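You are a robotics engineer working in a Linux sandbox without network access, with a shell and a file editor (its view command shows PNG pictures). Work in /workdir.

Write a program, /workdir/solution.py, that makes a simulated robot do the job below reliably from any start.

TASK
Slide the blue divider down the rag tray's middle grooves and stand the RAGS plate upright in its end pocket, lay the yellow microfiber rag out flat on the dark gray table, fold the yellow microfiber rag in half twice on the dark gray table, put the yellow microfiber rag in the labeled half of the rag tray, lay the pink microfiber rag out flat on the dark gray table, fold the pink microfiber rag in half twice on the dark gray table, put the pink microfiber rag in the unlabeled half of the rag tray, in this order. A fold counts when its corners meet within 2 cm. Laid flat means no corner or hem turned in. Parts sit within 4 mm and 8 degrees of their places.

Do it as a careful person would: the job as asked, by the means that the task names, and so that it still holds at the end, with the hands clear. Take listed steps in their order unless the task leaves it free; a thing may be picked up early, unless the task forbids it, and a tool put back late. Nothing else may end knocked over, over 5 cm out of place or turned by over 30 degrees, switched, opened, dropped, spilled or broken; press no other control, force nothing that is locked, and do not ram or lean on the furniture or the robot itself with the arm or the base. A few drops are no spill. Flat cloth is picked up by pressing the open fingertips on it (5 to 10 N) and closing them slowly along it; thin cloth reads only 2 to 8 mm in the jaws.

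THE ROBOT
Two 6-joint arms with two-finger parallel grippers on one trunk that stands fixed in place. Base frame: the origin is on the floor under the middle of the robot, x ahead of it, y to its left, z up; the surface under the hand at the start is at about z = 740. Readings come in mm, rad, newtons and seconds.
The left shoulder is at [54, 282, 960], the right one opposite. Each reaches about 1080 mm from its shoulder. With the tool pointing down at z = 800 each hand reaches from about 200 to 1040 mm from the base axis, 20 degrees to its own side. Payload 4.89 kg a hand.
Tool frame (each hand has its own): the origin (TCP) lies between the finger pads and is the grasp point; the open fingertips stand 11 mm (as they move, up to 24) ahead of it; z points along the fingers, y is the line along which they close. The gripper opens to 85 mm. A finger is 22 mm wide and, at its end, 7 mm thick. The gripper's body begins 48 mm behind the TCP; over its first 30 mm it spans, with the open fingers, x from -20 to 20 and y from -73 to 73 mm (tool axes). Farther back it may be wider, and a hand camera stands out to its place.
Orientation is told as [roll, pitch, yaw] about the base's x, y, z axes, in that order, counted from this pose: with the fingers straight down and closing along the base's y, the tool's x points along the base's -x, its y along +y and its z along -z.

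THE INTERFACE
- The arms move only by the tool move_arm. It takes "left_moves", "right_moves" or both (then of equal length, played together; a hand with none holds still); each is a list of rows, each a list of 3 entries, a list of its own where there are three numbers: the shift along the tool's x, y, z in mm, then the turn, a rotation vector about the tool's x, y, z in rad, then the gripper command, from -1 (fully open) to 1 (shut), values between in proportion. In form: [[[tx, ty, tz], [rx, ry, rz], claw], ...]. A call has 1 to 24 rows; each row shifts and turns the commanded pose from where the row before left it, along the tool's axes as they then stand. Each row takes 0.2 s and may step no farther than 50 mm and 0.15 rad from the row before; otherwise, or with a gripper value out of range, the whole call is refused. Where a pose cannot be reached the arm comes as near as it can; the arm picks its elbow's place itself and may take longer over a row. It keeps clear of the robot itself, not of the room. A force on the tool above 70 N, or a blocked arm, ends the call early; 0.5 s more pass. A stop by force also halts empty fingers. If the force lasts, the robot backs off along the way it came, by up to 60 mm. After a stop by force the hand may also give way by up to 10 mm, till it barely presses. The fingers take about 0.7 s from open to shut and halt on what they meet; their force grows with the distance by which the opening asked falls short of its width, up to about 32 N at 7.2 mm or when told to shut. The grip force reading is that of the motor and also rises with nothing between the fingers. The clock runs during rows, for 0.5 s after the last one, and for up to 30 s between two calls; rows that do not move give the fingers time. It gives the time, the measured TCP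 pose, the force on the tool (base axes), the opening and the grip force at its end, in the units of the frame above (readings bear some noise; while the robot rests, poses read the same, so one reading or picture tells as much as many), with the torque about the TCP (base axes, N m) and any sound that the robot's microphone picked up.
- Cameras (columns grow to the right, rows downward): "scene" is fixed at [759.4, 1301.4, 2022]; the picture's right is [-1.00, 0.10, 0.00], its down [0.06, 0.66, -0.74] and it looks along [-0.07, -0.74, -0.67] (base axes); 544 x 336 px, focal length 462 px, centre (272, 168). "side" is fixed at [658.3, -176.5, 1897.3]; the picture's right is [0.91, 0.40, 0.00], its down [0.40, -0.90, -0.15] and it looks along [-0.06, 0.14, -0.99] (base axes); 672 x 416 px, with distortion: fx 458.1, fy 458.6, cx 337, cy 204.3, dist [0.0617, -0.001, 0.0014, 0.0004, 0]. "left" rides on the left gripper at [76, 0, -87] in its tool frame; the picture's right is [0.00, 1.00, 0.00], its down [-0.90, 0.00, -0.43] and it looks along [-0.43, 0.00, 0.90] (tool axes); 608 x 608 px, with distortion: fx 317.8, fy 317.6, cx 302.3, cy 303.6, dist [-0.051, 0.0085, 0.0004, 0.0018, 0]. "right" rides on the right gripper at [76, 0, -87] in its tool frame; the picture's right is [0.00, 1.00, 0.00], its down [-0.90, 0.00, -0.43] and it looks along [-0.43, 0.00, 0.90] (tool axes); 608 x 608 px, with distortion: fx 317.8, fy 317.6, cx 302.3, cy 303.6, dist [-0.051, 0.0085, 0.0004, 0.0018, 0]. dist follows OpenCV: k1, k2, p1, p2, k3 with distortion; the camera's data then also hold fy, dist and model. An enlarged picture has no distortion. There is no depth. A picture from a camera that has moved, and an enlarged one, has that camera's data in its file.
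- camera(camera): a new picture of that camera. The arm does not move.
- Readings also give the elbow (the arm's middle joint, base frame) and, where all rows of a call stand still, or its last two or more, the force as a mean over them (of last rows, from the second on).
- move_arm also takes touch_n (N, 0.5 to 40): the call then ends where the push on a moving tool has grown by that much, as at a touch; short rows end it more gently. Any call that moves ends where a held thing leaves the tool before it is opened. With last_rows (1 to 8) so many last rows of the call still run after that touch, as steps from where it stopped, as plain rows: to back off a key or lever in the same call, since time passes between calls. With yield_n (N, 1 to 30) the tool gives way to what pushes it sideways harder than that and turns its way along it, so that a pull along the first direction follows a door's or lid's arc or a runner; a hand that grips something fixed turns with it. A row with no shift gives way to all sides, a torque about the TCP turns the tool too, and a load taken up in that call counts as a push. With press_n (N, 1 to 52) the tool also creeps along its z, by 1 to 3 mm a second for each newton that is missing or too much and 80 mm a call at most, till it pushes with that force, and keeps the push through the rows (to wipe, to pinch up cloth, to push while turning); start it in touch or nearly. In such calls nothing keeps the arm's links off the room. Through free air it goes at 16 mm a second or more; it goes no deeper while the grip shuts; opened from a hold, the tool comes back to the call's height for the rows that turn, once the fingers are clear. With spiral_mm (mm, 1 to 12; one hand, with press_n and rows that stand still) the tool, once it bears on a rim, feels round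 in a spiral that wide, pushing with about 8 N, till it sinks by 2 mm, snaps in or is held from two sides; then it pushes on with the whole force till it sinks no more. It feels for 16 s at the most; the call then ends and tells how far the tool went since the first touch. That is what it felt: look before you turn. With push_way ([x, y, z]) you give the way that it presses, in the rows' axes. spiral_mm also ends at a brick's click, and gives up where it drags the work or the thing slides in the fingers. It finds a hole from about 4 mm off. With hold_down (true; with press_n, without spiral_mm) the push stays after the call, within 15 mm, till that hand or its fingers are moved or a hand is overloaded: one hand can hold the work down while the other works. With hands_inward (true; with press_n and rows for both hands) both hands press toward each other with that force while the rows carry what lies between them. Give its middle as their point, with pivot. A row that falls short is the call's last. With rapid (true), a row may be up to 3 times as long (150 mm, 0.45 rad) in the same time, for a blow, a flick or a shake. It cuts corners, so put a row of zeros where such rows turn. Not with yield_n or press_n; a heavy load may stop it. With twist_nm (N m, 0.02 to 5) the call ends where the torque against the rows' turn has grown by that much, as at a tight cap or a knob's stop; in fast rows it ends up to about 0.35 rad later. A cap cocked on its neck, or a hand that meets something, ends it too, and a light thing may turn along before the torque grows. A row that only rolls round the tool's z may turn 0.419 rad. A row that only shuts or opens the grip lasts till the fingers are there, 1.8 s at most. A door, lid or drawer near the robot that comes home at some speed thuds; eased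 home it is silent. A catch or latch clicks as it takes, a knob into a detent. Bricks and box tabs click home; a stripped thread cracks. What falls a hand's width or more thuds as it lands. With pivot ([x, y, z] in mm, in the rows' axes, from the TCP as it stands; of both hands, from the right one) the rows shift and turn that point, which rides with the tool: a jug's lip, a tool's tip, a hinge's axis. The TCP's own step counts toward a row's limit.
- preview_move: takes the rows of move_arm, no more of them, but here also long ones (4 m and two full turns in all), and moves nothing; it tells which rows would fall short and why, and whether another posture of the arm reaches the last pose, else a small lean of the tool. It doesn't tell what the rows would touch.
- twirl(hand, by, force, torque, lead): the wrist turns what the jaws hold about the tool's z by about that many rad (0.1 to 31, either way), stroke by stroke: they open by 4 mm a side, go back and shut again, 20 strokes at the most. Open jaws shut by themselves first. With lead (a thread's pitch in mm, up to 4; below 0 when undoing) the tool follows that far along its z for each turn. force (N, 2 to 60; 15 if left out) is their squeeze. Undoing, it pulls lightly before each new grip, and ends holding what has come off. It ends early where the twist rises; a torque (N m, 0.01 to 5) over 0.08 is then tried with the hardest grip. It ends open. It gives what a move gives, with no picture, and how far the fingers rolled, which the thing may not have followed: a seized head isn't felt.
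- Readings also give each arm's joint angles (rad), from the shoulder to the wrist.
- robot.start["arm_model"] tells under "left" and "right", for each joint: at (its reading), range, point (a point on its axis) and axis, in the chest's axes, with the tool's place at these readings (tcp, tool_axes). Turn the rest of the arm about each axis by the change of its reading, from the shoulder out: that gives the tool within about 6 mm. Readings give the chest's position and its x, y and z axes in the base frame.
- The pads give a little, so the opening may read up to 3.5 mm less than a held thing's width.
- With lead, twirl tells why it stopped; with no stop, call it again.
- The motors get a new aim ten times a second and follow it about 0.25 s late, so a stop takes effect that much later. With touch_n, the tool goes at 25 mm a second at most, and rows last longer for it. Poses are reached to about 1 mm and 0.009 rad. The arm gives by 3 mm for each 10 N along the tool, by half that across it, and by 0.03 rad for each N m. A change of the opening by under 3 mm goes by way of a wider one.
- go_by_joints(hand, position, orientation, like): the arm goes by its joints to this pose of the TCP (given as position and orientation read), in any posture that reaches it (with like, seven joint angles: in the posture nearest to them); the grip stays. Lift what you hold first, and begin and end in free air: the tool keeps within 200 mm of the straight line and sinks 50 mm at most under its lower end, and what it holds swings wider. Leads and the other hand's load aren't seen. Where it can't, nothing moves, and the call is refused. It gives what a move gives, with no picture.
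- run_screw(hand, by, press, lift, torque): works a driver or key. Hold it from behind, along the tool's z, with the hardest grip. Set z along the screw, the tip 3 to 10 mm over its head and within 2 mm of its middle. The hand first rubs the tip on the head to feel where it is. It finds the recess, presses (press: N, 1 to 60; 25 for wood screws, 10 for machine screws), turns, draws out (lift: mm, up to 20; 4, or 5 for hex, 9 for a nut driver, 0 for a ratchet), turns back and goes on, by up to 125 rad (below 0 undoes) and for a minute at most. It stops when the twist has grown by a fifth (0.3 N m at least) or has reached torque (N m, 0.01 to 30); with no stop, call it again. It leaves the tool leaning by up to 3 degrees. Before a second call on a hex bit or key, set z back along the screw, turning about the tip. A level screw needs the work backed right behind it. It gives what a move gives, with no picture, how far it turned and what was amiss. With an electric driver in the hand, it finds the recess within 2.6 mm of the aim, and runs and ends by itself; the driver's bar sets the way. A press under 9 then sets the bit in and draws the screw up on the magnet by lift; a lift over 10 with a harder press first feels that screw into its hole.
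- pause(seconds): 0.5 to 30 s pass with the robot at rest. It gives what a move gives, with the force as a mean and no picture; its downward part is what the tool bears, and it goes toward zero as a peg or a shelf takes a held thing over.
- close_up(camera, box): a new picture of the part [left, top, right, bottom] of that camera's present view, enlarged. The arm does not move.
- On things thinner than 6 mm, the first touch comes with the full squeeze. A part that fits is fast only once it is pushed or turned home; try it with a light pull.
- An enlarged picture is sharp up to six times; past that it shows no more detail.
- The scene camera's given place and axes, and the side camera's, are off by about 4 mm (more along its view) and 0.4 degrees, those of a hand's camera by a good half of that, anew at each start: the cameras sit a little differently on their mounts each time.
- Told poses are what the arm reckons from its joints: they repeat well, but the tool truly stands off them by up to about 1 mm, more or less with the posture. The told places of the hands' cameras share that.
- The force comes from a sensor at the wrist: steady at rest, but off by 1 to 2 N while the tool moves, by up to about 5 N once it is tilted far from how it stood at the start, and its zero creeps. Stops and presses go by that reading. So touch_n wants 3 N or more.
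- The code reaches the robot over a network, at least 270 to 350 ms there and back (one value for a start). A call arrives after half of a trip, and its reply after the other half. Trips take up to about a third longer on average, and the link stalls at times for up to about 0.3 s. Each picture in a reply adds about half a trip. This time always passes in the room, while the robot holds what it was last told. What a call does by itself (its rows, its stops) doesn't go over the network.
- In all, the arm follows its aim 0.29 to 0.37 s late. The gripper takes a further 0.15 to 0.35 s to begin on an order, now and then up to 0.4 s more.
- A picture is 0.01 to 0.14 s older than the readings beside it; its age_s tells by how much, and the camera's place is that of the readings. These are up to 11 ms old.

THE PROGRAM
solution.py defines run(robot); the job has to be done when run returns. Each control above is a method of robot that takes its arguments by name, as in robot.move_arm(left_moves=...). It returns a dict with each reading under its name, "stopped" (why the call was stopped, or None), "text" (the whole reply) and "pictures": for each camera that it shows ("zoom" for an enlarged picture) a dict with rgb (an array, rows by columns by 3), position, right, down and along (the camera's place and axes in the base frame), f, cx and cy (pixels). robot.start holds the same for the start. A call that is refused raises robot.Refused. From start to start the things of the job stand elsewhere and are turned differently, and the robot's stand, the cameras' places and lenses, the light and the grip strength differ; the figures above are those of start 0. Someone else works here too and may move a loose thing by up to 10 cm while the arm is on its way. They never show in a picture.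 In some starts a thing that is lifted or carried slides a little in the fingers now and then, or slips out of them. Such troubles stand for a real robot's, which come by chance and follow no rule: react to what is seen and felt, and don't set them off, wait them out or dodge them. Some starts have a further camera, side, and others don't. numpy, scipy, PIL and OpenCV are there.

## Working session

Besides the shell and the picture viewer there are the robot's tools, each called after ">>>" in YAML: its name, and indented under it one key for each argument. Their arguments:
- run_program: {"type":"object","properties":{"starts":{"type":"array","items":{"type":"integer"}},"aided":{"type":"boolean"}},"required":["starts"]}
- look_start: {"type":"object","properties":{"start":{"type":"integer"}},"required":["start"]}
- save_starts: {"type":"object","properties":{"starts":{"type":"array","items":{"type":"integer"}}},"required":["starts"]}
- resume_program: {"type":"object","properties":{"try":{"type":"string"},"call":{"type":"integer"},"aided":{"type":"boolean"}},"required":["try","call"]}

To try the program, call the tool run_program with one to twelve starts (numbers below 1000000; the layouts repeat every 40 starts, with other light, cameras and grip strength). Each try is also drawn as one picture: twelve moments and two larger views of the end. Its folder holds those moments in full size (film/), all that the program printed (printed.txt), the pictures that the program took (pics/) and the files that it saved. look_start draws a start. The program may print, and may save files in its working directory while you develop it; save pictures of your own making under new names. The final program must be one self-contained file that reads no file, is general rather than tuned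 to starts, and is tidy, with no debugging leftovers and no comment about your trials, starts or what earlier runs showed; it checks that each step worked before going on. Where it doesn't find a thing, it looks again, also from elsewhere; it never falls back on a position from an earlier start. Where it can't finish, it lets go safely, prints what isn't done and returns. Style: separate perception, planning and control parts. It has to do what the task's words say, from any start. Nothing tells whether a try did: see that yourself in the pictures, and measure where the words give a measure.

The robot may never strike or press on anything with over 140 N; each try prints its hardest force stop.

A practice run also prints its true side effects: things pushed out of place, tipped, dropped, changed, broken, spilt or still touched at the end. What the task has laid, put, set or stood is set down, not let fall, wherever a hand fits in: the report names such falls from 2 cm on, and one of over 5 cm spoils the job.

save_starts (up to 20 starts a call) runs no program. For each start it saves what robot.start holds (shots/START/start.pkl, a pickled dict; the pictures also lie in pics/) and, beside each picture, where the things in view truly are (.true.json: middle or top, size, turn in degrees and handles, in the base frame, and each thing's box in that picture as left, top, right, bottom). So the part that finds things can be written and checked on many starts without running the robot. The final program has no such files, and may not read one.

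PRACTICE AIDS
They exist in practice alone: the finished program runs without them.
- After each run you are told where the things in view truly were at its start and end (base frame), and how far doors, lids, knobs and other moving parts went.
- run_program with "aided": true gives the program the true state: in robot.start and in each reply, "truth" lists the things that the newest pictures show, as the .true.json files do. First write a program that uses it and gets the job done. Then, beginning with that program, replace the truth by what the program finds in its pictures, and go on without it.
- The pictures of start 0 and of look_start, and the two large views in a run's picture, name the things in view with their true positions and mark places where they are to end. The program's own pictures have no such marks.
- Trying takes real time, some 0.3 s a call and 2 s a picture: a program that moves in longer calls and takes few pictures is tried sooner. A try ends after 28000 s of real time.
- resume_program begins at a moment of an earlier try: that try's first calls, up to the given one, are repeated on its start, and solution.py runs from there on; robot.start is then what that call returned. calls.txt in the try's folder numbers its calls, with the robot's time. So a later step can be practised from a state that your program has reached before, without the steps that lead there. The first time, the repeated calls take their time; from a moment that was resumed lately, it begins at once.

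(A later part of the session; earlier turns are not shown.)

```bash
cd /workdir; cat > summ.py <<'E'
import json,glob,pickle,sys,os
for s in sorted(map(int,os.listdir('shots'))):
    st=pickle.load(open(f'shots/{s}/start.pkl','rb'))
    th={}
    for f in glob.glob(f'shots/{s}/pics/*.true.json'):
        for t in json.load(open(f))['things']: th[t['name']]=t
    print('==',s,list(st['pictures'].keys()), st['left_position'],st['right_position'],st['chest position'])
    for n,t in sorted(th.items()):
        print('   ',n,{k:v for k,v in t.items() if k not in('name','box','corners','own_corners','tilt')})
E
python3 summ.py; python3 -c "
import pickle
st=pickle.load(open('shots/0/start.pkl','rb'))
for k,v in st.items():
    if k!='pictures': print(k,':',v)
print({k:{a:(b if a!='rgb' else b.shape) for a,b in v.items()} for k,v in st['pictures'].items()})
"
```

```text
== 0 ['scene', 'right', 'left', 'side'] [531.3, 266.0, 1021.7] [575.0, -149.8, 1025.5] [0.0, -0.1, 960.2]
    dark gray table {'top': [700.0, -5.0, 740.0], 'size': [1210.0, 578.0], 'yaw': -90.0}
    divider holder {'centre': [816.0, 10.0, 754.0], 'size': [210.0, 75.0, 28.0], 'yaw': -99.0, 'foot_top_z': [740.0, 768.0]}
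    label plate {'centre': [794.0, 13.0, 775.0], 'size': [70.0, 5.0, 58.0], 'yaw': -99.0, 'foot_top_z': [746.0, 804.0]}
    labeled half of the rag tray {'top': [602.0, -363.0, 743.0], 'size': [186.0, 180.0], 'yaw': -9.0}
    pink microfiber rag {'centre': [807.0, 263.0, 764.0], 'top_z': 811.0, 'lies_open': 0.27}
    rag tray {'centre': [617.0, -273.0, 765.0], 'size': [196.0, 393.0, 50.0], 'yaw': -9.0, 'foot_top_z': [740.0, 790.0]}
    tray divider {'centre': [838.0, 7.0, 775.0], 'size': [188.0, 4.0, 58.0], 'yaw': -99.0, 'foot_top_z': [746.0, 804.0]}
    unlabeled half of the rag tray {'top': [634.0, -174.0, 743.0], 'size': [186.0, 180.0], 'yaw': -9.0}
    yellow microfiber rag {'centre': [556.0, 321.0, 761.0], 'top_z': 803.0, 'lies_open': 0.31}
== 1 ['scene', 'right', 'left', 'side'] [537.9, 158.1, 1086.6] [569.5, -323.7, 1069.6] [-0.0, -0.2, 960.0]
    dark gray table {'top': [700.0, -105.0, 740.0], 'size': [1210.0, 578.0], 'yaw': -90.0}
    label plate {'centre': [836.0, -143.0, 775.0], 'size': [70.0, 5.0, 58.0], 'yaw': -71.0, 'foot_top_z': [746.0, 804.0]}
    labeled half of the rag tray {'top': [662.0, -423.0, 743.0], 'size': [186.0, 180.0], 'yaw': -83.0}
    pink microfiber rag {'centre': [757.0, 266.0, 761.0], 'top_z': 808.0, 'lies_open': 0.26}
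    rag tray {'centre': [753.0, -412.0, 765.0], 'size': [196.0, 393.0, 50.0], 'yaw': -83.0, 'foot_top_z': [740.0, 790.0]}
    tray divider {'centre': [877.0, -129.0, 775.0], 'size': [188.0, 4.0, 58.0], 'yaw': -71.0, 'foot_top_z': [746.0, 804.0]}
    unlabeled half of the rag tray {'top': [853.0, -400.0, 743.0], 'size': [186.0, 180.0], 'yaw': -83.0}
    yellow microfiber rag {'centre': [533.0, 157.0, 759.0], 'top_z': 800.0, 'lies_open': 0.3}
== 2 ['scene', 'right', 'left', 'side'] [603.6, 326.2, 1002.0] [525.5, -195.7, 1050.4] [-0.0, 0.0, 960.0]
    dark gray table {'top': [700.0, -5.0, 740.0], 'size': [1210.0, 578.0], 'yaw': -90.0}
    label plate {'centre': [825.0, -26.0, 775.0], 'size': [70.0, 5.0, 58.0], 'yaw': -83.0, 'foot_top_z': [746.0, 804.0]}
    labeled half of the rag tray {'top': [665.0, -462.0, 743.0], 'size': [186.0, 180.0], 'yaw': -33.0}
    pink microfiber rag {'centre': [835.0, 343.0, 762.0], 'top_z': 806.0, 'lies_open': 0.24}
    rag tray {'centre': [715.0, -385.0, 765.0], 'size': [196.0, 393.0, 50.0], 'yaw': -33.0, 'foot_top_z': [740.0, 790.0]}
    tray divider {'centre': [869.0, -21.0, 775.0], 'size': [188.0, 4.0, 58.0], 'yaw': -83.0, 'foot_top_z': [746.0, 804.0]}
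    unlabeled half of the rag tray {'top': [769.0, -300.0, 743.0], 'size': [186.0, 180.0], 'yaw': -33.0}
    yellow microfiber rag {'centre': [539.0, 327.0, 760.0], 'top_z': 802.0, 'lies_open': 0.3}
== 3 ['scene', 'right', 'left', 'side'] [521.9, 204.5, 1082.8] [646.9, -242.3, 1007.1] [-0.1, -0.1, 960.1]
    dark gray table {'top': [800.0, -55.0, 740.0], 'size': [1210.0, 578.0], 'yaw': -90.0}
    divider holder {'centre': [886.0, -8.0, 754.0], 'size': [210.0, 75.0, 28.0], 'yaw': -86.0, 'foot_top_z': [740.0, 768.0]}
    label plate {'centre': [864.0, -10.0, 775.0], 'size': [70.0, 5.0, 58.0], 'yaw': -86.0, 'foot_top_z': [746.0, 804.0]}
    labeled half of the rag tray {'top': [856.0, -424.0, 743.0], 'size': [186.0, 180.0], 'yaw': 83.0}
    pink microfiber rag {'centre': [847.0, 234.0, 764.0], 'top_z': 812.0, 'lies_open': 0.23}
    rag tray {'centre': [766.0, -413.0, 765.0], 'size': [196.0, 393.0, 50.0], 'yaw': 83.0, 'foot_top_z': [740.0, 790.0]}
    tray divider {'centre': [908.0, -7.0, 775.0], 'size': [188.0, 4.0, 58.0], 'yaw': -86.0, 'foot_top_z': [746.0, 804.0]}
    unlabeled half of the rag tray {'top': [666.0, -400.0, 743.0], 'size': [186.0, 180.0], 'yaw': 83.0}
    yellow microfiber rag {'centre': [617.0, 240.0, 758.0], 'top_z': 802.0, 'lies_open': 0.31}
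== 4 ['scene', 'right', 'left', 'side'] [529.2, 283.5, 1052.7] [606.0, -184.2, 1055.3] [0.0, -0.1, 960.0]
    dark gray table {'top': [750.0, -5.0, 740.0], 'size': [1210.0, 578.0], 'yaw': -90.0}
    divider holder {'centre': [832.0, -50.0, 754.0], 'size': [210.0, 75.0, 28.0], 'yaw': -55.0, 'foot_top_z': [740.0, 768.0]}
    label plate {'centre': [814.0, -63.0, 775.0], 'size': [70.0, 5.0, 58.0], 'yaw': -55.0, 'foot_top_z': [746.0, 804.0]}
    labeled half of the rag tray {'top': [833.0, -306.0, 743.0], 'size': [186.0, 180.0], 'yaw': 108.0}
    pink microfiber rag {'centre': [841.0, 272.0, 763.0], 'top_z': 807.0, 'lies_open': 0.29}
    rag tray {'centre': [746.0, -334.0, 765.0], 'size': [196.0, 393.0, 50.0], 'yaw': 108.0, 'foot_top_z': [740.0, 790.0]}
    tray divider {'centre': [850.0, -38.0, 775.0], 'size': [188.0, 4.0, 58.0], 'yaw': -55.0, 'foot_top_z': [746.0, 804.0]}
    unlabeled half of the rag tray {'top': [651.0, -366.0, 743.0], 'size': [186.0, 180.0], 'yaw': 108.0}
    yellow microfiber rag {'centre': [589.0, 303.0, 757.0], 'top_z': 799.0, 'lies_open': 0.33}
== 5 ['scene', 'right', 'left', 'side'] [537.0, 160.1, 1038.3] [535.8, -328.3, 999.4] [0.0, 0.0, 959.9]
    dark gray table {'top': [700.0, -155.0, 740.0], 'size': [1210.0, 578.0], 'yaw': -90.0}
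    divider holder {'centre': [799.0, -219.0, 754.0], 'size': [210.0, 75.0, 28.0], 'yaw': -91.0, 'foot_top_z': [740.0, 768.0]}
    label plate {'centre': [777.0, -218.0, 775.0], 'size': [70.0, 5.0, 58.0], 'yaw': -91.0, 'foot_top_z': [746.0, 804.0]}
    labeled half of the rag tray {'top': [562.0, -524.0, 743.0], 'size': [186.0, 180.0], 'yaw': -10.0}
    pink microfiber rag {'centre': [788.0, 116.0, 763.0], 'top_z': 811.0, 'lies_open': 0.3}
    rag tray {'centre': [577.0, -434.0, 765.0], 'size': [196.0, 393.0, 50.0], 'yaw': -10.0, 'foot_top_z': [740.0, 790.0]}
    tray divider {'centre': [821.0, -219.0, 775.0], 'size': [188.0, 4.0, 58.0], 'yaw': -91.0, 'foot_top_z': [746.0, 804.0]}
    unlabeled half of the rag tray {'top': [594.0, -335.0, 743.0], 'size': [186.0, 180.0], 'yaw': -10.0}
    yellow microfiber rag {'centre': [505.0, 171.0, 756.0], 'top_z': 792.0, 'lies_open': 0.29}
== 6 ['scene', 'right', 'left', 'side'] [630.8, 270.1, 1000.3] [700.8, -285.6, 1031.9] [0.1, 0.1, 960.2]
    dark gray table {'top': [850.0, -55.0, 740.0], 'size': [1210.0, 578.0], 'yaw': -90.0}
    divider holder {'centre': [832.0, -84.0, 754.0], 'size': [210.0, 75.0, 28.0], 'yaw': -122.0, 'foot_top_z': [740.0, 768.0]}
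    label plate {'centre': [813.0, -73.0, 775.0], 'size': [70.0, 5.0, 58.0], 'yaw': -122.0, 'foot_top_z': [746.0, 804.0]}
    labeled half of the rag tray {'top': [764.0, -529.0, 743.0], 'size': [186.0, 180.0], 'yaw': -18.0}
    pink microfiber rag {'centre': [923.0, 236.0, 764.0], 'top_z': 813.0, 'lies_open': 0.23}
    rag tray {'centre': [792.0, -442.0, 765.0], 'size': [196.0, 393.0, 50.0], 'yaw': -18.0, 'foot_top_z': [740.0, 790.0]}
    tray divider {'centre': [850.0, -96.0, 775.0], 'size': [188.0, 4.0, 58.0], 'yaw': -122.0, 'foot_top_z': [746.0, 804.0]}
    unlabeled half of the rag tray {'top': [822.0, -346.0, 743.0], 'size': [186.0, 180.0], 'yaw': -18.0}
    yellow microfiber rag {'centre': [725.0, 274.0, 767.0], 'top_z': 811.0, 'lies_open': 0.26}
== 7 ['scene', 'right', 'left', 'side'] [635.8, 292.1, 1038.4] [630.4, -220.0, 1077.6] [0.0, -0.1, 960.1]
    dark gray table {'top': [650.0, 45.0, 740.0], 'size': [1210.0, 578.0], 'yaw': -90.0}
    divider holder {'centre': [741.0, -6.0, 754.0], 'size': [210.0, 75.0, 28.0], 'yaw': -95.0, 'foot_top_z': [740.0, 768.0]}
    label plate {'centre': [720.0, -4.0, 775.0], 'size': [70.0, 5.0, 58.0], 'yaw': -95.0, 'foot_top_z': [746.0, 804.0]}
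    labeled half of the rag tray {'top': [594.0, -377.0, 743.0], 'size': [186.0, 180.0], 'yaw': -56.0}
    pink microfiber rag {'centre': [739.0, 392.0, 760.0], 'top_z': 794.0, 'lies_open': 0.28}
    rag tray {'centre': [670.0, -326.0, 765.0], 'size': [196.0, 393.0, 50.0], 'yaw': -56.0, 'foot_top_z': [740.0, 790.0]}
    tray divider {'centre': [763.0, -8.0, 775.0], 'size': [188.0, 4.0, 58.0], 'yaw': -95.0, 'foot_top_z': [746.0, 804.0]}
    unlabeled half of the rag tray {'top': [753.0, -270.0, 743.0], 'size': [186.0, 180.0], 'yaw': -56.0}
    yellow microfiber rag {'centre': [534.0, 355.0, 759.0], 'top_z': 799.0, 'lies_open': 0.32}
== 8 ['scene', 'right', 'left', 'side'] [524.5, 198.5, 1073.9] [676.1, -374.6, 1023.8] [-0.1, -0.1, 960.1]
    dark gray table {'top': [800.0, -55.0, 740.0], 'size': [1210.0, 578.0], 'yaw': -90.0}
    label plate {'centre': [787.0, -18.0, 775.0], 'size': [70.0, 5.0, 58.0], 'yaw': -110.0, 'foot_top_z': [746.0, 804.0]}
    labeled half of the rag tray {'top': [679.0, -389.0, 743.0], 'size': [186.0, 180.0], 'yaw': -98.0}
    pink microfiber rag {'centre': [926.0, 251.0, 761.0], 'top_z': 807.0, 'lies_open': 0.28}
    rag tray {'centre': [769.0, -401.0, 765.0], 'size': [196.0, 393.0, 50.0], 'yaw': -98.0, 'foot_top_z': [740.0, 790.0]}
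    tray divider {'centre': [829.0, -33.0, 775.0], 'size': [188.0, 4.0, 58.0], 'yaw': -110.0, 'foot_top_z': [746.0, 804.0]}
    unlabeled half of the rag tray {'top': [869.0, -415.0, 743.0], 'size': [186.0, 180.0], 'yaw': -98.0}
    yellow microfiber rag {'centre': [686.0, 245.0, 761.0], 'top_z': 801.0, 'lies_open': 0.3}
== 9 ['scene', 'right', 'left', 'side'] [576.7, 217.8, 1040.1] [679.4, -380.2, 1084.9] [-0.0, -0.1, 960.1]
    dark gray table {'top': [650.0, -55.0, 740.0], 'size': [1210.0, 578.0], 'yaw': -90.0}
    divider holder {'centre': [717.0, -125.0, 754.0], 'size': [210.0, 75.0, 28.0], 'yaw': -75.0, 'foot_top_z': [740.0, 768.0]}
    label plate {'centre': [695.0, -131.0, 775.0], 'size': [70.0, 5.0, 58.0], 'yaw': -75.0, 'foot_top_z': [746.0, 804.0]}
    labeled half of the rag tray {'top': [654.0, -558.0, 743.0], 'size': [186.0, 180.0], 'yaw': -10.0}
    pink microfiber rag {'centre': [746.0, 198.0, 762.0], 'top_z': 813.0, 'lies_open': 0.26}
    rag tray {'centre': [669.0, -468.0, 765.0], 'size': [196.0, 393.0, 50.0], 'yaw': -10.0, 'foot_top_z': [740.0, 790.0]}
    tray divider {'centre': [738.0, -119.0, 775.0], 'size': [188.0, 4.0, 58.0], 'yaw': -75.0, 'foot_top_z': [746.0, 804.0]}
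    unlabeled half of the rag tray {'top': [685.0, -369.0, 743.0], 'size': [186.0, 180.0], 'yaw': -10.0}
    yellow microfiber rag {'centre': [529.0, 298.0, 756.0], 'top_z': 797.0, 'lies_open': 0.33}
== 10 ['scene', 'right', 'left', 'side'] [539.0, 152.9, 1004.4] [682.6, -386.1, 1085.4] [0.1, 0.1, 960.2]
    dark gray table {'top': [850.0, -105.0, 740.0], 'size': [1210.0, 578.0], 'yaw': -90.0}
    divider holder {'centre': [937.0, -242.0, 754.0], 'size': [210.0, 75.0, 28.0], 'yaw': -114.0, 'foot_top_z': [740.0, 768.0]}
    label plate {'centre': [917.0, -233.0, 775.0], 'size': [70.0, 5.0, 58.0], 'yaw': -114.0, 'foot_top_z': [746.0, 804.0]}
    labeled half of the rag tray {'top': [731.0, -467.0, 743.0], 'size': [186.0, 180.0], 'yaw': 5.0}
    pink microfiber rag {'centre': [927.0, 273.0, 761.0], 'top_z': 800.0, 'lies_open': 0.25}
    rag tray {'centre': [723.0, -376.0, 765.0], 'size': [196.0, 393.0, 50.0], 'yaw': 5.0, 'foot_top_z': [740.0, 790.0]}
    tray divider {'centre': [957.0, -251.0, 775.0], 'size': [188.0, 4.0, 58.0], 'yaw': -114.0, 'foot_top_z': [746.0, 804.0]}
    unlabeled half of the rag tray {'top': [714.0, -276.0, 743.0], 'size': [186.0, 180.0], 'yaw': 5.0}
    yellow microfiber rag {'centre': [704.0, 215.0, 760.0], 'top_z': 803.0, 'lies_open': 0.29}
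== 11 ['scene', 'right', 'left', 'side'] [642.5, 294.7, 1078.1] [687.6, -373.0, 1054.7] [-0.0, 0.0, 959.9]
    dark gray table {'top': [650.0, -55.0, 740.0], 'size': [1210.0, 578.0], 'yaw': -90.0}
    label plate {'centre': [695.0, -38.0, 775.0], 'size': [70.0, 5.0, 58.0], 'yaw': -89.0, 'foot_top_z': [746.0, 804.0]}
    labeled half of the rag tray {'top': [703.0, -449.0, 743.0], 'size': [186.0, 180.0], 'yaw': 71.0}
    pink microfiber rag {'centre': [716.0, 227.0, 764.0], 'top_z': 811.0, 'lies_open': 0.24}
    rag tray {'centre': [617.0, -420.0, 765.0], 'size': [196.0, 393.0, 50.0], 'yaw': 71.0, 'foot_top_z': [740.0, 790.0]}
    tray divider {'centre': [739.0, -38.0, 775.0], 'size': [188.0, 4.0, 58.0], 'yaw': -89.0, 'foot_top_z': [746.0, 804.0]}
    unlabeled half of the rag tray {'top': [522.0, -387.0, 743.0], 'size': [186.0, 180.0], 'yaw': 71.0}
    yellow microfiber rag {'centre': [460.0, 293.0, 761.0], 'top_z': 803.0, 'lies_open': 0.29}
== 12 ['scene', 'right', 'left', 'side'] [640.8, 412.4, 1039.0] [593.2, -229.0, 1077.9] [-0.1, -0.1, 960.1]
    dark gray table {'top': [700.0, 45.0, 740.0], 'size': [1210.0, 578.0], 'yaw': -90.0}
    label plate {'centre': [811.0, 32.0, 775.0], 'size': [70.0, 5.0, 58.0], 'yaw': -82.0, 'foot_top_z': [746.0, 804.0]}
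    labeled half of the rag tray {'top': [614.0, -344.0, 743.0], 'size': [186.0, 180.0], 'yaw': -54.0}
    pink microfiber rag {'centre': [710.0, 380.0, 760.0], 'top_z': 794.0, 'lies_open': 0.25}
    rag tray {'centre': [688.0, -290.0, 765.0], 'size': [196.0, 393.0, 50.0], 'yaw': -54.0, 'foot_top_z': [740.0, 790.0]}
    tray divider {'centre': [855.0, 38.0, 775.0], 'size': [188.0, 4.0, 58.0], 'yaw': -82.0, 'foot_top_z': [746.0, 804.0]}
    unlabeled half of the rag tray {'top': [769.0, -231.0, 743.0], 'size': [186.0, 180.0], 'yaw': -54.0}
    yellow microfiber rag {'centre': [515.0, 381.0, 762.0], 'top_z': 803.0, 'lies_open': 0.28}
== 13 ['scene', 'right', 'left', 'side'] [643.6, 226.7, 1086.5] [660.5, -359.3, 1000.1] [-0.1, -0.1, 959.9]
    dark gray table {'top': [800.0, -105.0, 740.0], 'size': [1210.0, 578.0], 'yaw': -90.0}
    divider holder {'centre': [865.0, -139.0, 754.0], 'size': [210.0, 75.0, 28.0], 'yaw': -76.0, 'foot_top_z': [740.0, 768.0]}
    label plate {'centre': [843.0, -144.0, 775.0], 'size': [70.0, 5.0, 58.0], 'yaw': -76.0, 'foot_top_z': [746.0, 804.0]}
    labeled half of the rag tray {'top': [830.0, -532.0, 743.0], 'size': [186.0, 180.0], 'yaw': 58.0}
    pink microfiber rag {'centre': [868.0, 230.0, 762.0], 'top_z': 799.0, 'lies_open': 0.26}
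    rag tray {'centre': [753.0, -483.0, 765.0], 'size': [196.0, 393.0, 50.0], 'yaw': 58.0, 'foot_top_z': [740.0, 790.0]}
    tray divider {'centre': [886.0, -134.0, 775.0], 'size': [188.0, 4.0, 58.0], 'yaw': -76.0, 'foot_top_z': [746.0, 804.0]}
    unlabeled half of the rag tray {'top': [668.0, -430.0, 743.0], 'size': [186.0, 180.0], 'yaw': 58.0}
    yellow microfiber rag {'centre': [641.0, 159.0, 760.0], 'top_z': 804.0, 'lies_open': 0.3}
== 14 ['scene', 'right', 'left', 'side'] [530.2, 182.0, 1078.3] [623.4, -358.6, 997.1] [-0.1, -0.0, 960.0]
    dark gray table {'top': [700.0, -105.0, 740.0], 'size': [1210.0, 578.0], 'yaw': -90.0}
    divider holder {'centre': [758.0, -127.0, 754.0], 'size': [210.0, 75.0, 28.0], 'yaw': -54.0, 'foot_top_z': [740.0, 768.0]}
    label plate {'centre': [740.0, -140.0, 775.0], 'size': [70.0, 5.0, 58.0], 'yaw': -54.0, 'foot_top_z': [746.0, 804.0]}
    labeled half of the rag tray {'top': [667.0, -570.0, 743.0], 'size': [186.0, 180.0], 'yaw': -33.0}
    pink microfiber rag {'centre': [716.0, 258.0, 762.0], 'top_z': 796.0, 'lies_open': 0.24}
    rag tray {'centre': [717.0, -494.0, 765.0], 'size': [196.0, 393.0, 50.0], 'yaw': -33.0, 'foot_top_z': [740.0, 790.0]}
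    tray divider {'centre': [776.0, -115.0, 775.0], 'size': [188.0, 4.0, 58.0], 'yaw': -54.0, 'foot_top_z': [746.0, 804.0]}
    unlabeled half of the rag tray {'top': [772.0, -410.0, 743.0], 'size': [186.0, 180.0], 'yaw': -33.0}
    yellow microfiber rag {'centre': [507.0, 207.0, 759.0], 'top_z': 803.0, 'lies_open': 0.3}
== 15 ['scene', 'right', 'left', 'side'] [628.1, 239.9, 1042.7] [642.7, -313.5, 1025.4] [0.1, -0.1, 959.9]
    dark gray table {'top': [750.0, -5.0, 740.0], 'size': [1210.0, 578.0], 'yaw': -90.0}
    label plate {'centre': [842.0, -29.0, 775.0], 'size': [70.0, 5.0, 58.0], 'yaw': -74.0, 'foot_top_z': [746.0, 804.0]}
    labeled half of the rag tray {'top': [685.0, -248.0, 743.0], 'size': [186.0, 180.0], 'yaw': 180.0}
    pink microfiber rag {'centre': [753.0, 342.0, 762.0], 'top_z': 805.0, 'lies_open': 0.24}
    rag tray {'centre': [685.0, -339.0, 765.0], 'size': [196.0, 393.0, 50.0], 'yaw': 180.0, 'foot_top_z': [740.0, 790.0]}
    tray divider {'centre': [885.0, -17.0, 775.0], 'size': [188.0, 4.0, 58.0], 'yaw': -74.0, 'foot_top_z': [746.0, 804.0]}
    unlabeled half of the rag tray {'top': [684.0, -440.0, 743.0], 'size': [186.0, 180.0], 'yaw': 180.0}
    yellow microfiber rag {'centre': [572.0, 375.0, 762.0], 'top_z': 802.0, 'lies_open': 0.29}
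== 16 ['scene', 'right', 'left', 'side'] [525.2, 194.2, 1032.4] [528.6, -300.5, 1010.5] [-0.0, -0.0, 960.1]
    dark gray table {'top': [750.0, -105.0, 740.0], 'size': [1210.0, 578.0], 'yaw': -90.0}
    label plate {'centre': [869.0, -189.0, 775.0], 'size': [70.0, 5.0, 58.0], 'yaw': -99.0, 'foot_top_z': [746.0, 804.0]}
    labeled half of the rag tray {'top': [681.0, -391.0, 743.0], 'size': [186.0, 180.0], 'yaw': 10.0}
    pink microfiber rag {'centre': [823.0, 214.0, 763.0], 'top_z': 811.0, 'lies_open': 0.23}
    rag tray {'centre': [664.0, -301.0, 765.0], 'size': [196.0, 393.0, 50.0], 'yaw': 10.0, 'foot_top_z': [740.0, 790.0]}
    tray divider {'centre': [913.0, -196.0, 775.0], 'size': [188.0, 4.0, 58.0], 'yaw': -99.0, 'foot_top_z': [746.0, 804.0]}
    unlabeled half of the rag tray {'top': [646.0, -203.0, 743.0], 'size': [186.0, 180.0], 'yaw': 10.0}
    yellow microfiber rag {'centre': [602.0, 165.0, 760.0], 'top_z': 802.0, 'lies_open': 0.3}
== 17 ['scene', 'right', 'left', 'side'] [552.7, 92.6, 982.8] [606.9, -376.5, 1077.0] [0.1, -0.2, 960.1]
    dark gray table {'top': [800.0, -155.0, 740.0], 'size': [1210.0, 578.0], 'yaw': -90.0}
    divider holder {'centre': [847.0, -120.0, 754.0], 'size': [210.0, 75.0, 28.0], 'yaw': -119.0, 'foot_top_z': [740.0, 768.0]}
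    label plate {'centre': [828.0, -109.0, 775.0], 'size': [70.0, 5.0, 58.0], 'yaw': -119.0, 'foot_top_z': [746.0, 804.0]}
    labeled half of the rag tray {'top': [920.0, -564.0, 743.0], 'size': [186.0, 180.0], 'yaw': 71.0}
    pink microfiber rag {'centre': [867.0, 219.0, 761.0], 'top_z': 810.0, 'lies_open': 0.26}
    rag tray {'centre': [833.0, -533.0, 765.0], 'size': [196.0, 393.0, 50.0], 'yaw': 71.0, 'foot_top_z': [740.0, 790.0]}
    tray divider {'centre': [867.0, -131.0, 775.0], 'size': [188.0, 4.0, 58.0], 'yaw': -119.0, 'foot_top_z': [746.0, 804.0]}
    unlabeled half of the rag tray {'top': [739.0, -500.0, 743.0], 'size': [186.0, 180.0], 'yaw': 71.0}
    yellow microfiber rag {'centre': [621.0, 168.0, 762.0], 'top_z': 803.0, 'lies_open': 0.28}
== 18 ['scene', 'right', 'left', 'side'] [493.3, 265.6, 1086.3] [540.4, -149.2, 1090.8] [0.0, -0.0, 960.3]
    dark gray table {'top': [750.0, 45.0, 740.0], 'size': [1210.0, 578.0], 'yaw': -90.0}
    label plate {'centre': [787.0, 70.0, 775.0], 'size': [70.0, 5.0, 58.0], 'yaw': -87.0, 'foot_top_z': [746.0, 804.0]}
    labeled half of the rag tray {'top': [643.0, -246.0, 743.0], 'size': [186.0, 180.0], 'yaw': -159.0}
    pink microfiber rag {'centre': [824.0, 365.0, 762.0], 'top_z': 807.0, 'lies_open': 0.29}
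    rag tray {'centre': [675.0, -332.0, 765.0], 'size': [196.0, 393.0, 50.0], 'yaw': -159.0, 'foot_top_z': [740.0, 790.0]}
    tray divider {'centre': [831.0, 73.0, 775.0], 'size': [188.0, 4.0, 58.0], 'yaw': -87.0, 'foot_top_z': [746.0, 804.0]}
    unlabeled half of the rag tray {'top': [711.0, -426.0, 743.0], 'size': [186.0, 180.0], 'yaw': -159.0}
    yellow microfiber rag {'centre': [588.0, 399.0, 759.0], 'top_z': 798.0, 'lies_open': 0.31}
== 19 ['scene', 'right', 'left', 'side'] [532.5, 174.7, 1040.6] [574.7, -231.6, 1047.1] [-0.1, 0.2, 960.1]
    dark gray table {'top': [700.0, -55.0, 740.0], 'size': [1210.0, 578.0], 'yaw': -90.0}
    divider holder {'centre': [774.0, -3.0, 754.0], 'size': [210.0, 75.0, 28.0], 'yaw': -77.0, 'foot_top_z': [740.0, 768.0]}
    label plate {'centre': [753.0, -7.0, 775.0], 'size': [70.0, 5.0, 58.0], 'yaw': -77.0, 'foot_top_z': [746.0, 804.0]}
    labeled half of the rag tray {'top': [596.0, -380.0, 743.0], 'size': [186.0, 180.0], 'yaw': -62.0}
    pink microfiber rag {'centre': [802.0, 241.0, 757.0], 'top_z': 799.0, 'lies_open': 0.34}
    rag tray {'centre': [677.0, -337.0, 765.0], 'size': [196.0, 393.0, 50.0], 'yaw': -62.0, 'foot_top_z': [740.0, 790.0]}
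    tray divider {'centre': [796.0, 2.0, 775.0], 'size': [188.0, 4.0, 58.0], 'yaw': -77.0, 'foot_top_z': [746.0, 804.0]}
    unlabeled half of the rag tray {'top': [765.0, -289.0, 743.0], 'size': [186.0, 180.0], 'yaw': -62.0}
    yellow microfiber rag {'centre': [541.0, 208.0, 758.0], 'top_z': 797.0, 'lies_open': 0.3}
stopped : None
text : clock: 0.0
left_position: [531.3, 266.0, 1021.7]
left_orientation: [0.0, 0.0, 0.0]
left_ft_force: [0.0, 0.0, 0.0]
left_moment: [0.0, 0.0, 0.0]
left_gripper_width: 85.2
left_grasp_force: 0.1
left_joint angles: [0.042, 0.01, 0.0, 1.876, 1.885, 1.571, 0.042]
left_elbow: [64.0, 413.1, 1384.9]
right_position: [575.0, -149.8, 1025.5]
right_orientation: [0.0, 0.0, 0.0]
right_ft_force: [0.0, 0.0, 0.0]
right_moment: [0.0, 0.0, 0.0]
right_gripper_width: 85.2
right_grasp_force: 0.2
right_joint angles: [0.251, 0.211, 0.0, 1.639, 1.85, 1.571, 0.251]
right_elbow: [144.9, -391.0, 1375.9]
chest position: [0.0, -0.1, 960.2]
chest axes: [[1.0, -0.0004, 0.0], [0.0004, 1.0, 0.0], [0.0, 0.0, 1.0]]
clock : 0.0
left_position : [531.3, 266.0, 1021.7]
left_orientation : [0.0, 0.0, 0.0]
left_ft_force : [0.0, 0.0, 0.0]
left_moment : [0.0, 0.0, 0.0]
left_gripper_width : 85.2
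left_grasp_force : 0.1
left_joint angles : [0.042, 0.01, 0.0, 1.876, 1.885, 1.571, 0.042]
left_elbow : [64.0, 413.1, 1384.9]
right_position : [575.0, -149.8, 1025.5]
right_orientation : [0.0, 0.0, 0.0]
right_ft_force : [0.0, 0.0, 0.0]
right_moment : [0.0, 0.0, 0.0]
right_gripper_width : 85.2
right_grasp_force : 0.2
right_joint angles : [0.251, 0.211, 0.0, 1.639, 1.85, 1.571, 0.251]
right_elbow : [144.9, -391.0, 1375.9]
chest position : [0.0, -0.1, 960.2]
chest axes : [[1.0, -0.0004, 0.0], [0.0004, 1.0, 0.0], [0.0, 0.0, 1.0]]
arm_model : {'left': {'at': [0.04136, 0.00977, 0.0, 1.87553, 1.88565, 1.57062, 0.04136], 'range': [[-2.96706, 2.96706], [-1.65806, 1.95477], [0.0, 0.0], [0.03491, 2.86234], [-1.15192, 4.76475], [-2.96706, 2.96706], [-3.05433, 3.05433]], 'point': [[60.0, 420.0, 0.0], [54.3, 282.1, 0.0], [54.3, 282.1, 0.0], [63.9, 412.8, 425.0], [436.3, 397.4, 303.7], [431.1, 270.5, 303.7], [531.0, 266.3, 203.7]], 'axis': [[0.0, 0.0, -1.0], [0.0414, 0.9991, 0.0], [0.0, 0.0, 0.0], [0.0414, 0.9991, 0.0], [-0.0414, -0.9991, 0.0], [0.9991, -0.0414, 0.0003], [-0.0003, 0.0003, 1.0]], 'slides': [False, False, False, False, False, False, False], 'tcp': [531.0, 266.3, 61.7], 'tool_axes': [[-1.0, 0.0001, -0.0003], [0.0001, 1.0, -0.0003], [0.0003, -0.0003, -1.0]]}, 'right': {'at': [0.25098, 0.21153, 0.0, 1.63886, 1.85075, 1.5701, 0.25098], 'range': [[-2.96706, 2.96706], [-1.65806, 1.95477], [0.0, 0.0], [0.03491, 2.86234], [-1.15192, 4.76475], [-2.96706, 2.96706], [-3.05433, 3.05433]], 'point': [[60.0, -420.0, 0.0], [25.7, -286.3, 0.0], [25.7, -286.3, 0.0], [144.7, -391.1, 415.5], [509.7, -297.5, 307.3], [478.2, -174.5, 307.3], [575.0, -149.6, 207.3]], 'axis': [[0.0, 0.0, 1.0], [-0.2483, 0.9687, 0.0], [0.0, 0.0, 0.0], [-0.2483, 0.9687, 0.0], [0.2483, -0.9687, 0.0], [-0.9687, -0.2483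, -0.0003], [0.0001, 0.0007, -1.0]], 'slides': [False, False, False, False, False, False, False], 'tcp': [575.1, -149.5, 65.3], 'tool_axes': [[-1.0, 0.0, -0.0001], [0.0, 1.0, 0.0007], [0.0001, 0.0007, -1.0]]}}
{'scene': {'position': array([ 759.4, 1301.4, 2022. ]), 'right': array([-0.9954,  0.0962,  0.    ]), 'down': array([ 0.0642,  0.6642, -0.7448]), 'along': array([-0.0716, -0.7413, -0.6673]), 'f': 461.6, 'cx': 272.0, 'cy': 168.0, 'age_s': 0.1, 'rgb': (336, 544, 3)}, 'right': {'position': array([ 499.5, -149.8, 1111.9]), 'right': array([-2.e-04,  1.e+00, -1.e-03]), 'down': array([9.022e-01, 6.000e-04, 4.312e-01]), 'along': array([ 4.312e-01, -9.000e-04, -9.022e-01]), 'f': 317.8, 'cx': 302.3, 'cy': 303.6, 'fy': 317.6, 'dist': array([-0.051 ,  0.0085,  0.0004,  0.0018,  0.    ]), 'model': 'radial', 'age_s': 0.052, 'rgb': (608, 608, 3)}, 'left': {'position': array([ 454.7,  266.1, 1108.5]), 'right': array([ 2.0e-04,  1.0e+00, -1.8e-03]), 'down': array([9.022e-01, 7.000e-04, 4.313e-01]), 'along': array([ 0.4313, -0.0018, -0.9022]), 'f': 317.8, 'cx': 302.3, 'cy': 303.6, 'fy': 317.6, 'dist': array([-0.051 ,  0.0085,  0.0004,  0.0018,  0.    ]), 'model': 'radial', 'age_s': 0.035, 'rgb': (608, 608, 3)}, 'side': {'position': array([ 658.3, -176.5, 1897.3]), 'right': array([0.9149, 0.4038, 0.    ]), 'down': array([ 0.3992, -0.9044, -0.1508]), 'along': array([-0.0609,  0.138 , -0.9886]), 'f': 458.1, 'cx': 337.0, 'cy': 204.3, 'fy': 458.6, 'dist': array([ 0.0617, -0.001 ,  0.0014,  0.0004,  0.    ]), 'model': 'radial', 'age_s': 0.115, 'rgb': (416, 672, 3)}}
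```

```bash
cd /workdir; cat > mont.py <<'E'
import sys,cv2,numpy as np
def mont(files,cols,out,scale=1.0,labels=None):
    ims=[cv2.imread(f) if isinstance(f,str) else f for f in files]
    h=max(i.shape[0] for i in ims if i is not None); w=max(i.shape[1] for i in ims if i is not None)
    h2,w2=int(h*scale),int(w*scale)
    rows=(len(ims)+cols-1)//cols
    M=np.zeros((rows*h2,cols*w2,3),np.uint8)
    for k,i in enumerate(ims):
        if i is None: continue
        i=cv2.resize(i,None,fx=scale,fy=scale,interpolation=cv2.INTER_AREA if scale<1 else cv2.INTER_CUBIC)[:h2,:w2].copy()
        lab=labels[k] if labels else (files[k][-28:] if isinstance(files[k],str) else str(k))
        cv2.putText(i,lab,(3,14),0,0.45,(0,255,0),1)
        M[k//cols*h2:k//cols*h2+i.shape[0],k%cols*w2:k%cols*w2+i.shape[1]]=i
    cv2.imwrite(out,M)
if __name__=='__main__':
    mont(sys.argv[4:],int(sys.argv[2]),sys.argv[1],float(sys.argv[3]))
E
mkdir -p v; python3 mont.py v/a.png 4 0.9 $(for i in $(seq 0 19); do echo shots/$i/pics/000_scene.png; done)
```

```text
(no output)
```

View /workdir/v/a.png

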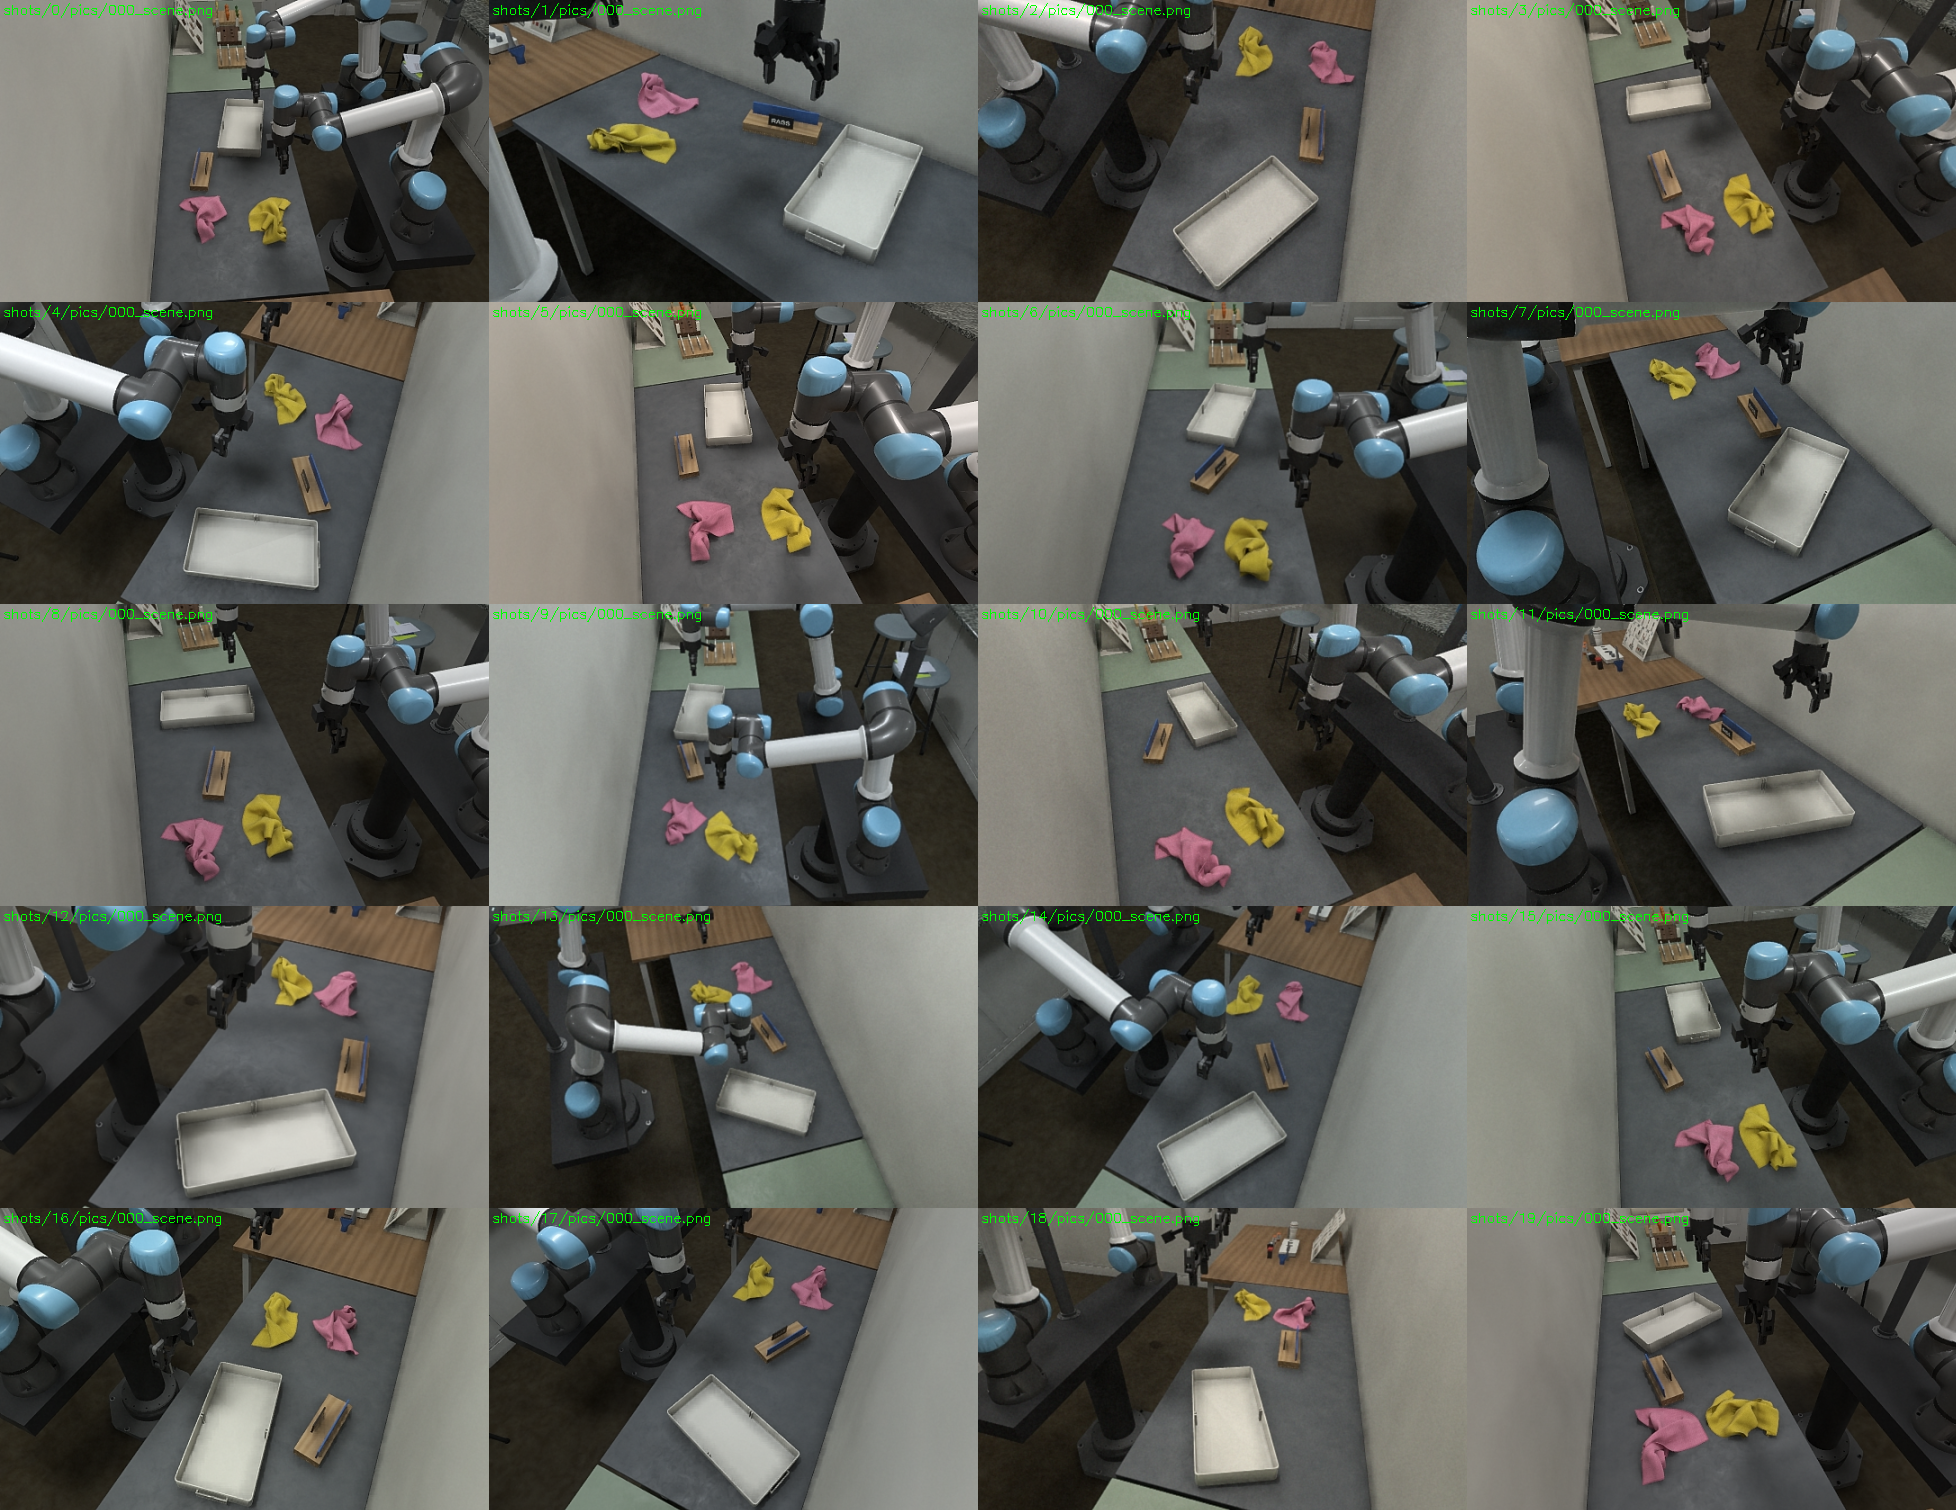

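```bash
cd /workdir; cat > solution.py <<'E'
import numpy as np, time, os, pickle
from scipy.spatial.transform import Rotation as Rot
R0=np.diag([-1.,1,-1])
def ori(rpy): return Rot.from_euler('xyz',rpy).as_matrix()@R0
def rows(p0,Ra,p1,Rb,claw,step=45,turn=.14):
    rv=Rot.from_matrix(Ra.T@Rb).as_rotvec()
    n=int(max(1,np.ceil(np.linalg.norm(p1-p0)/step),np.ceil(np.linalg.norm(rv)/turn)))
    out=[];R=Ra
    for i in range(n):
        out.append([list(R.T@(p1-p0)/n),list(rv/n),claw]); R=R@Rot.from_rotvec(rv/n).as_matrix()
    return out
def run(robot):
    print(os.getcwd(), os.listdir('.'), os.path.exists('/workdir/mont.py'), os.cpu_count())
    print([m for m in dir(robot) if not m.startswith('_')])
    st={'r':robot.start}
    print(robot.start['truth'])
    def go(h,p,rpy,claw=-1,**k):
        r=st['r']; t=time.time()
        rw=rows(np.array(r[h+'_position']),ori(r[h+'_orientation']),np.array(p,float),ori(rpy),claw)
        for i in range(0,len(rw),24):
            r=robot.move_arm(**{h+'_moves':rw[i:i+24]},**k)
        st['r']=r
        print('go',h,p,len(rw),'real',round(time.time()-t,1),'clock',r['clock'],r[h+'_position'],r[h+'_orientation'],r[h+'_ft_force'],r[h+'_gripper_width'],r['stopped'],list(r.get('pictures',{})))
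        return r
    def cam(c):
        t=time.time(); r=robot.camera(camera=c); print('cam',c,round(time.time()-t,1),list(r.keys())); return r
    r=go('right',[640,-330,900],[0,0,0]); print(r['text'])
    r=cam('right'); print(r['text'])
    go('right',[600,-480,880],[0,0,0]); cam('right')
    r=robot.close_up(camera='right',box=[200,150,450,400]); print(r['text'],{k:v for k,v in r['pictures']['zoom'].items() if k!='rgb'},r['pictures']['zoom']['rgb'].shape)
    go('right',[590,-470,880],[0,0,1.41]); cam('right')
    go('right',[740,0,900],[0,0,0]); cam('right')
    go('right',[600,-300,1000],[0,0,0])
    go('left',[570,300,900],[0,0,0]); cam('left')
    go('left',[570,300,800],[0,0,0])
    go('left',[570,300,750],[0,0,0],touch_n=5)
    t=time.time();r=robot.move_arm(left_moves=[[[0,0,0],[0,0,0],c] for c in np.linspace(-1,1,8)]);st['r']=r;print(time.time()-t,r['text'])
    go('left',[570,300,1100],[0,0,0],claw=1)
    r=cam('scene');print(r['truth']);cam('left');cam('side')
    t=time.time();r=robot.pause(seconds=2);print('pause',time.time()-t)
E
```

```text
(no output)
```

>>> run_program:
  starts: [0]
  aided: true

```text
start 0: the program ran to its end; ended at 42 s after 20 calls; force stops 0; side effects: yellow rag is still touched; picture: runs/002_start0/film.png
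truly, at the start (base frame, mm): rag tray middle [617.0, -273.0, 765.0], turned -9.0 degrees; tray divider middle [838.0, 7.0, 775.0], turned -99.0 degrees; label plate middle [794.0, 13.0, 775.0], turned -99.0 degrees; yellow microfiber rag middle [556.0, 321.0, 761.0], its own corners [[596.0, 382.0, 741.0], [510.0, 313.0, 748.0], [464.0, 215.0, 741.0], [642.0, 342.0, 744.0]], 31% lying open; dark gray table top [700.0, -5.0, 740.0], turned -90.0 degrees; labeled half of the rag tray top [602.0, -363.0, 743.0], turned -9.0 degrees; pink microfiber rag middle [807.0, 263.0, 764.0], its own corners [[825.0, 380.0, 741.0], [810.0, 277.0, 741.0], [911.0, 203.0, 761.0], [759.0, 257.0, 741.0]], 27% lying open; unlabeled half of the rag tray top [634.0, -174.0, 743.0], turned -9.0 degrees; divider holder middle [816.0, 10.0, 754.0], turned -99.0 degrees
truly, at the end (base frame, mm): rag tray middle [617.0, -273.0, 765.0], turned -9.0 degrees; tray divider middle [838.0, 7.0, 775.0], turned -99.0 degrees; label plate middle [794.0, 13.0, 775.0], turned -99.0 degrees; yellow microfiber rag middle [556.0, 305.0, 999.0], its own corners [[591.0, 294.0, 920.0], [511.0, 322.0, 870.0], [546.0, 252.0, 899.0], [617.0, 331.0, 1015.0]], 13% lying open; dark gray table top [700.0, -5.0, 740.0], turned -90.0 degrees; labeled half of the rag tray top [602.0, -363.0, 743.0], turned -9.0 degrees; pink microfiber rag middle [807.0, 263.0, 764.0], its own corners [[825.0, 380.0, 741.0], [810.0, 277.0, 741.0], [911.0, 203.0, 761.0], [759.0, 257.0, 741.0]], 27% lying open; unlabeled half of the rag tray top [634.0, -174.0, 743.0], turned -9.0 degrees
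.009, -0.009, 0.002]
left_ft_force: [-1.4, -1.5, 31.3]
left_mean force: [-0.56, 1.2, 25.25]
left_moment: [0.1, 0.19, 0.06]
left_gripper_width: 6.8
left_grasp_force: 11.5
left_joint angles: [-0.023, 0.478, 0.0, 2.091, 2.578, 1.578, -0.021]
left_elbow: [256.0, 417.1, 1336.8]
right_position: [598.7, -300.8, 998.2]
right_orientation: [0.002, 0.0, 0.004]
right_ft_force: [-0.1, -0.4, 0.1]
right_mean force: [0.05, -0.38, 0.0]
right_moment: [0.07, -0.01, -0.01]
right_gripper_width: 85.2
right_grasp_force: 0.1
right_joint angles: [-0.028, 0.164, 0.0, 1.77, 1.934, 1.569, -0.03]
right_elbow: [129.9, -415.0, 1379.1]
left joints allow a turn about the tool's z of: [2.967, -2.967]
chest position: [-0.5, -0.4, 960.2]
chest axes: [[1.0, 0.0, 0.0006], [0.0, 1.0, 0.0004], [-0.0006, -0.0004, 1.0]]
go left [570, 300, 1100] 8 real 12.3 clock 36.9 [569.7, 303.9, 1087.3] [-0.007, 0.006, 0.0] [0.1, -0.5, -0.8] 4.8 None []
cam scene 1.8 ['stopped', 'text', 'taken', 'truth', 'pictures']
[{'name': 'rag tray', 'centre': [617.0, -273.0, 765.0], 'size': [196.0, 393.0, 50.0], 'yaw': -9.0, 'tilt': 0, 'foot_top_z': [740.0, 790.0]}, {'name': 'tray divider', 'centre': [838.0, 7.0, 775.0], 'size': [188.0, 4.0, 58.0], 'yaw': -99.0, 'tilt': 0, 'foot_top_z': [746.0, 804.0]}, {'name': 'label plate', 'centre': [794.0, 13.0, 775.0], 'size': [70.0, 5.0, 58.0], 'yaw': -99.0, 'tilt': 0, 'foot_top_z': [746.0, 804.0]}, {'name': 'yellow microfiber rag', 'centre': [556.0, 305.0, 999.0], 'corners': [[516.0, 237.0, 928.0], [645.0, 316.0, 1060.0], [584.0, 364.0, 928.0], [487.0, 280.0, 948.0]], 'top_z': 1103.0, 'own_corners': [[591.0, 295.0, 920.0], [516.0, 326.0, 869.0], [544.0, 254.0, 899.0], [617.0, 331.0, 1015.0]], 'lies_open': 0.13}, {'name': 'dark gray table', 'top': [700.0, -5.0, 740.0], 'size': [1210.0, 578.0], 'yaw':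 -90.0}, {'name': 'labeled half of the rag tray', 'top': [602.0, -363.0, 743.0], 'size': [186.0, 180.0], 'yaw': -9.0}, {'name': 'pink microfiber rag', 'centre': [807.0, 263.0, 764.0], 'corners': [[759.0, 154.0, 741.0], [911.0, 203.0, 761.0], [825.0, 380.0, 741.0], [724.0, 258.0, 751.0]], 'top_z': 811.0, 'own_corners': [[825.0, 380.0, 741.0], [810.0, 277.0, 741.0], [911.0, 203.0, 761.0], [759.0, 257.0, 741.0]], 'lies_open': 0.27}, {'name': 'unlabeled half of the rag tray', 'top': [634.0, -174.0, 743.0], 'size': [186.0, 180.0], 'yaw': -9.0}]
cam left 2.8 ['stopped', 'text', 'taken', 'truth', 'pictures']
cam side 3.1 ['stopped', 'text', 'taken', 'truth', 'pictures']
pause 10.24251914024353
```

```bash
cd /workdir; ls
```

```text
mont.py
pics
runs
shots
solution.py
start0
summ.py
v
```

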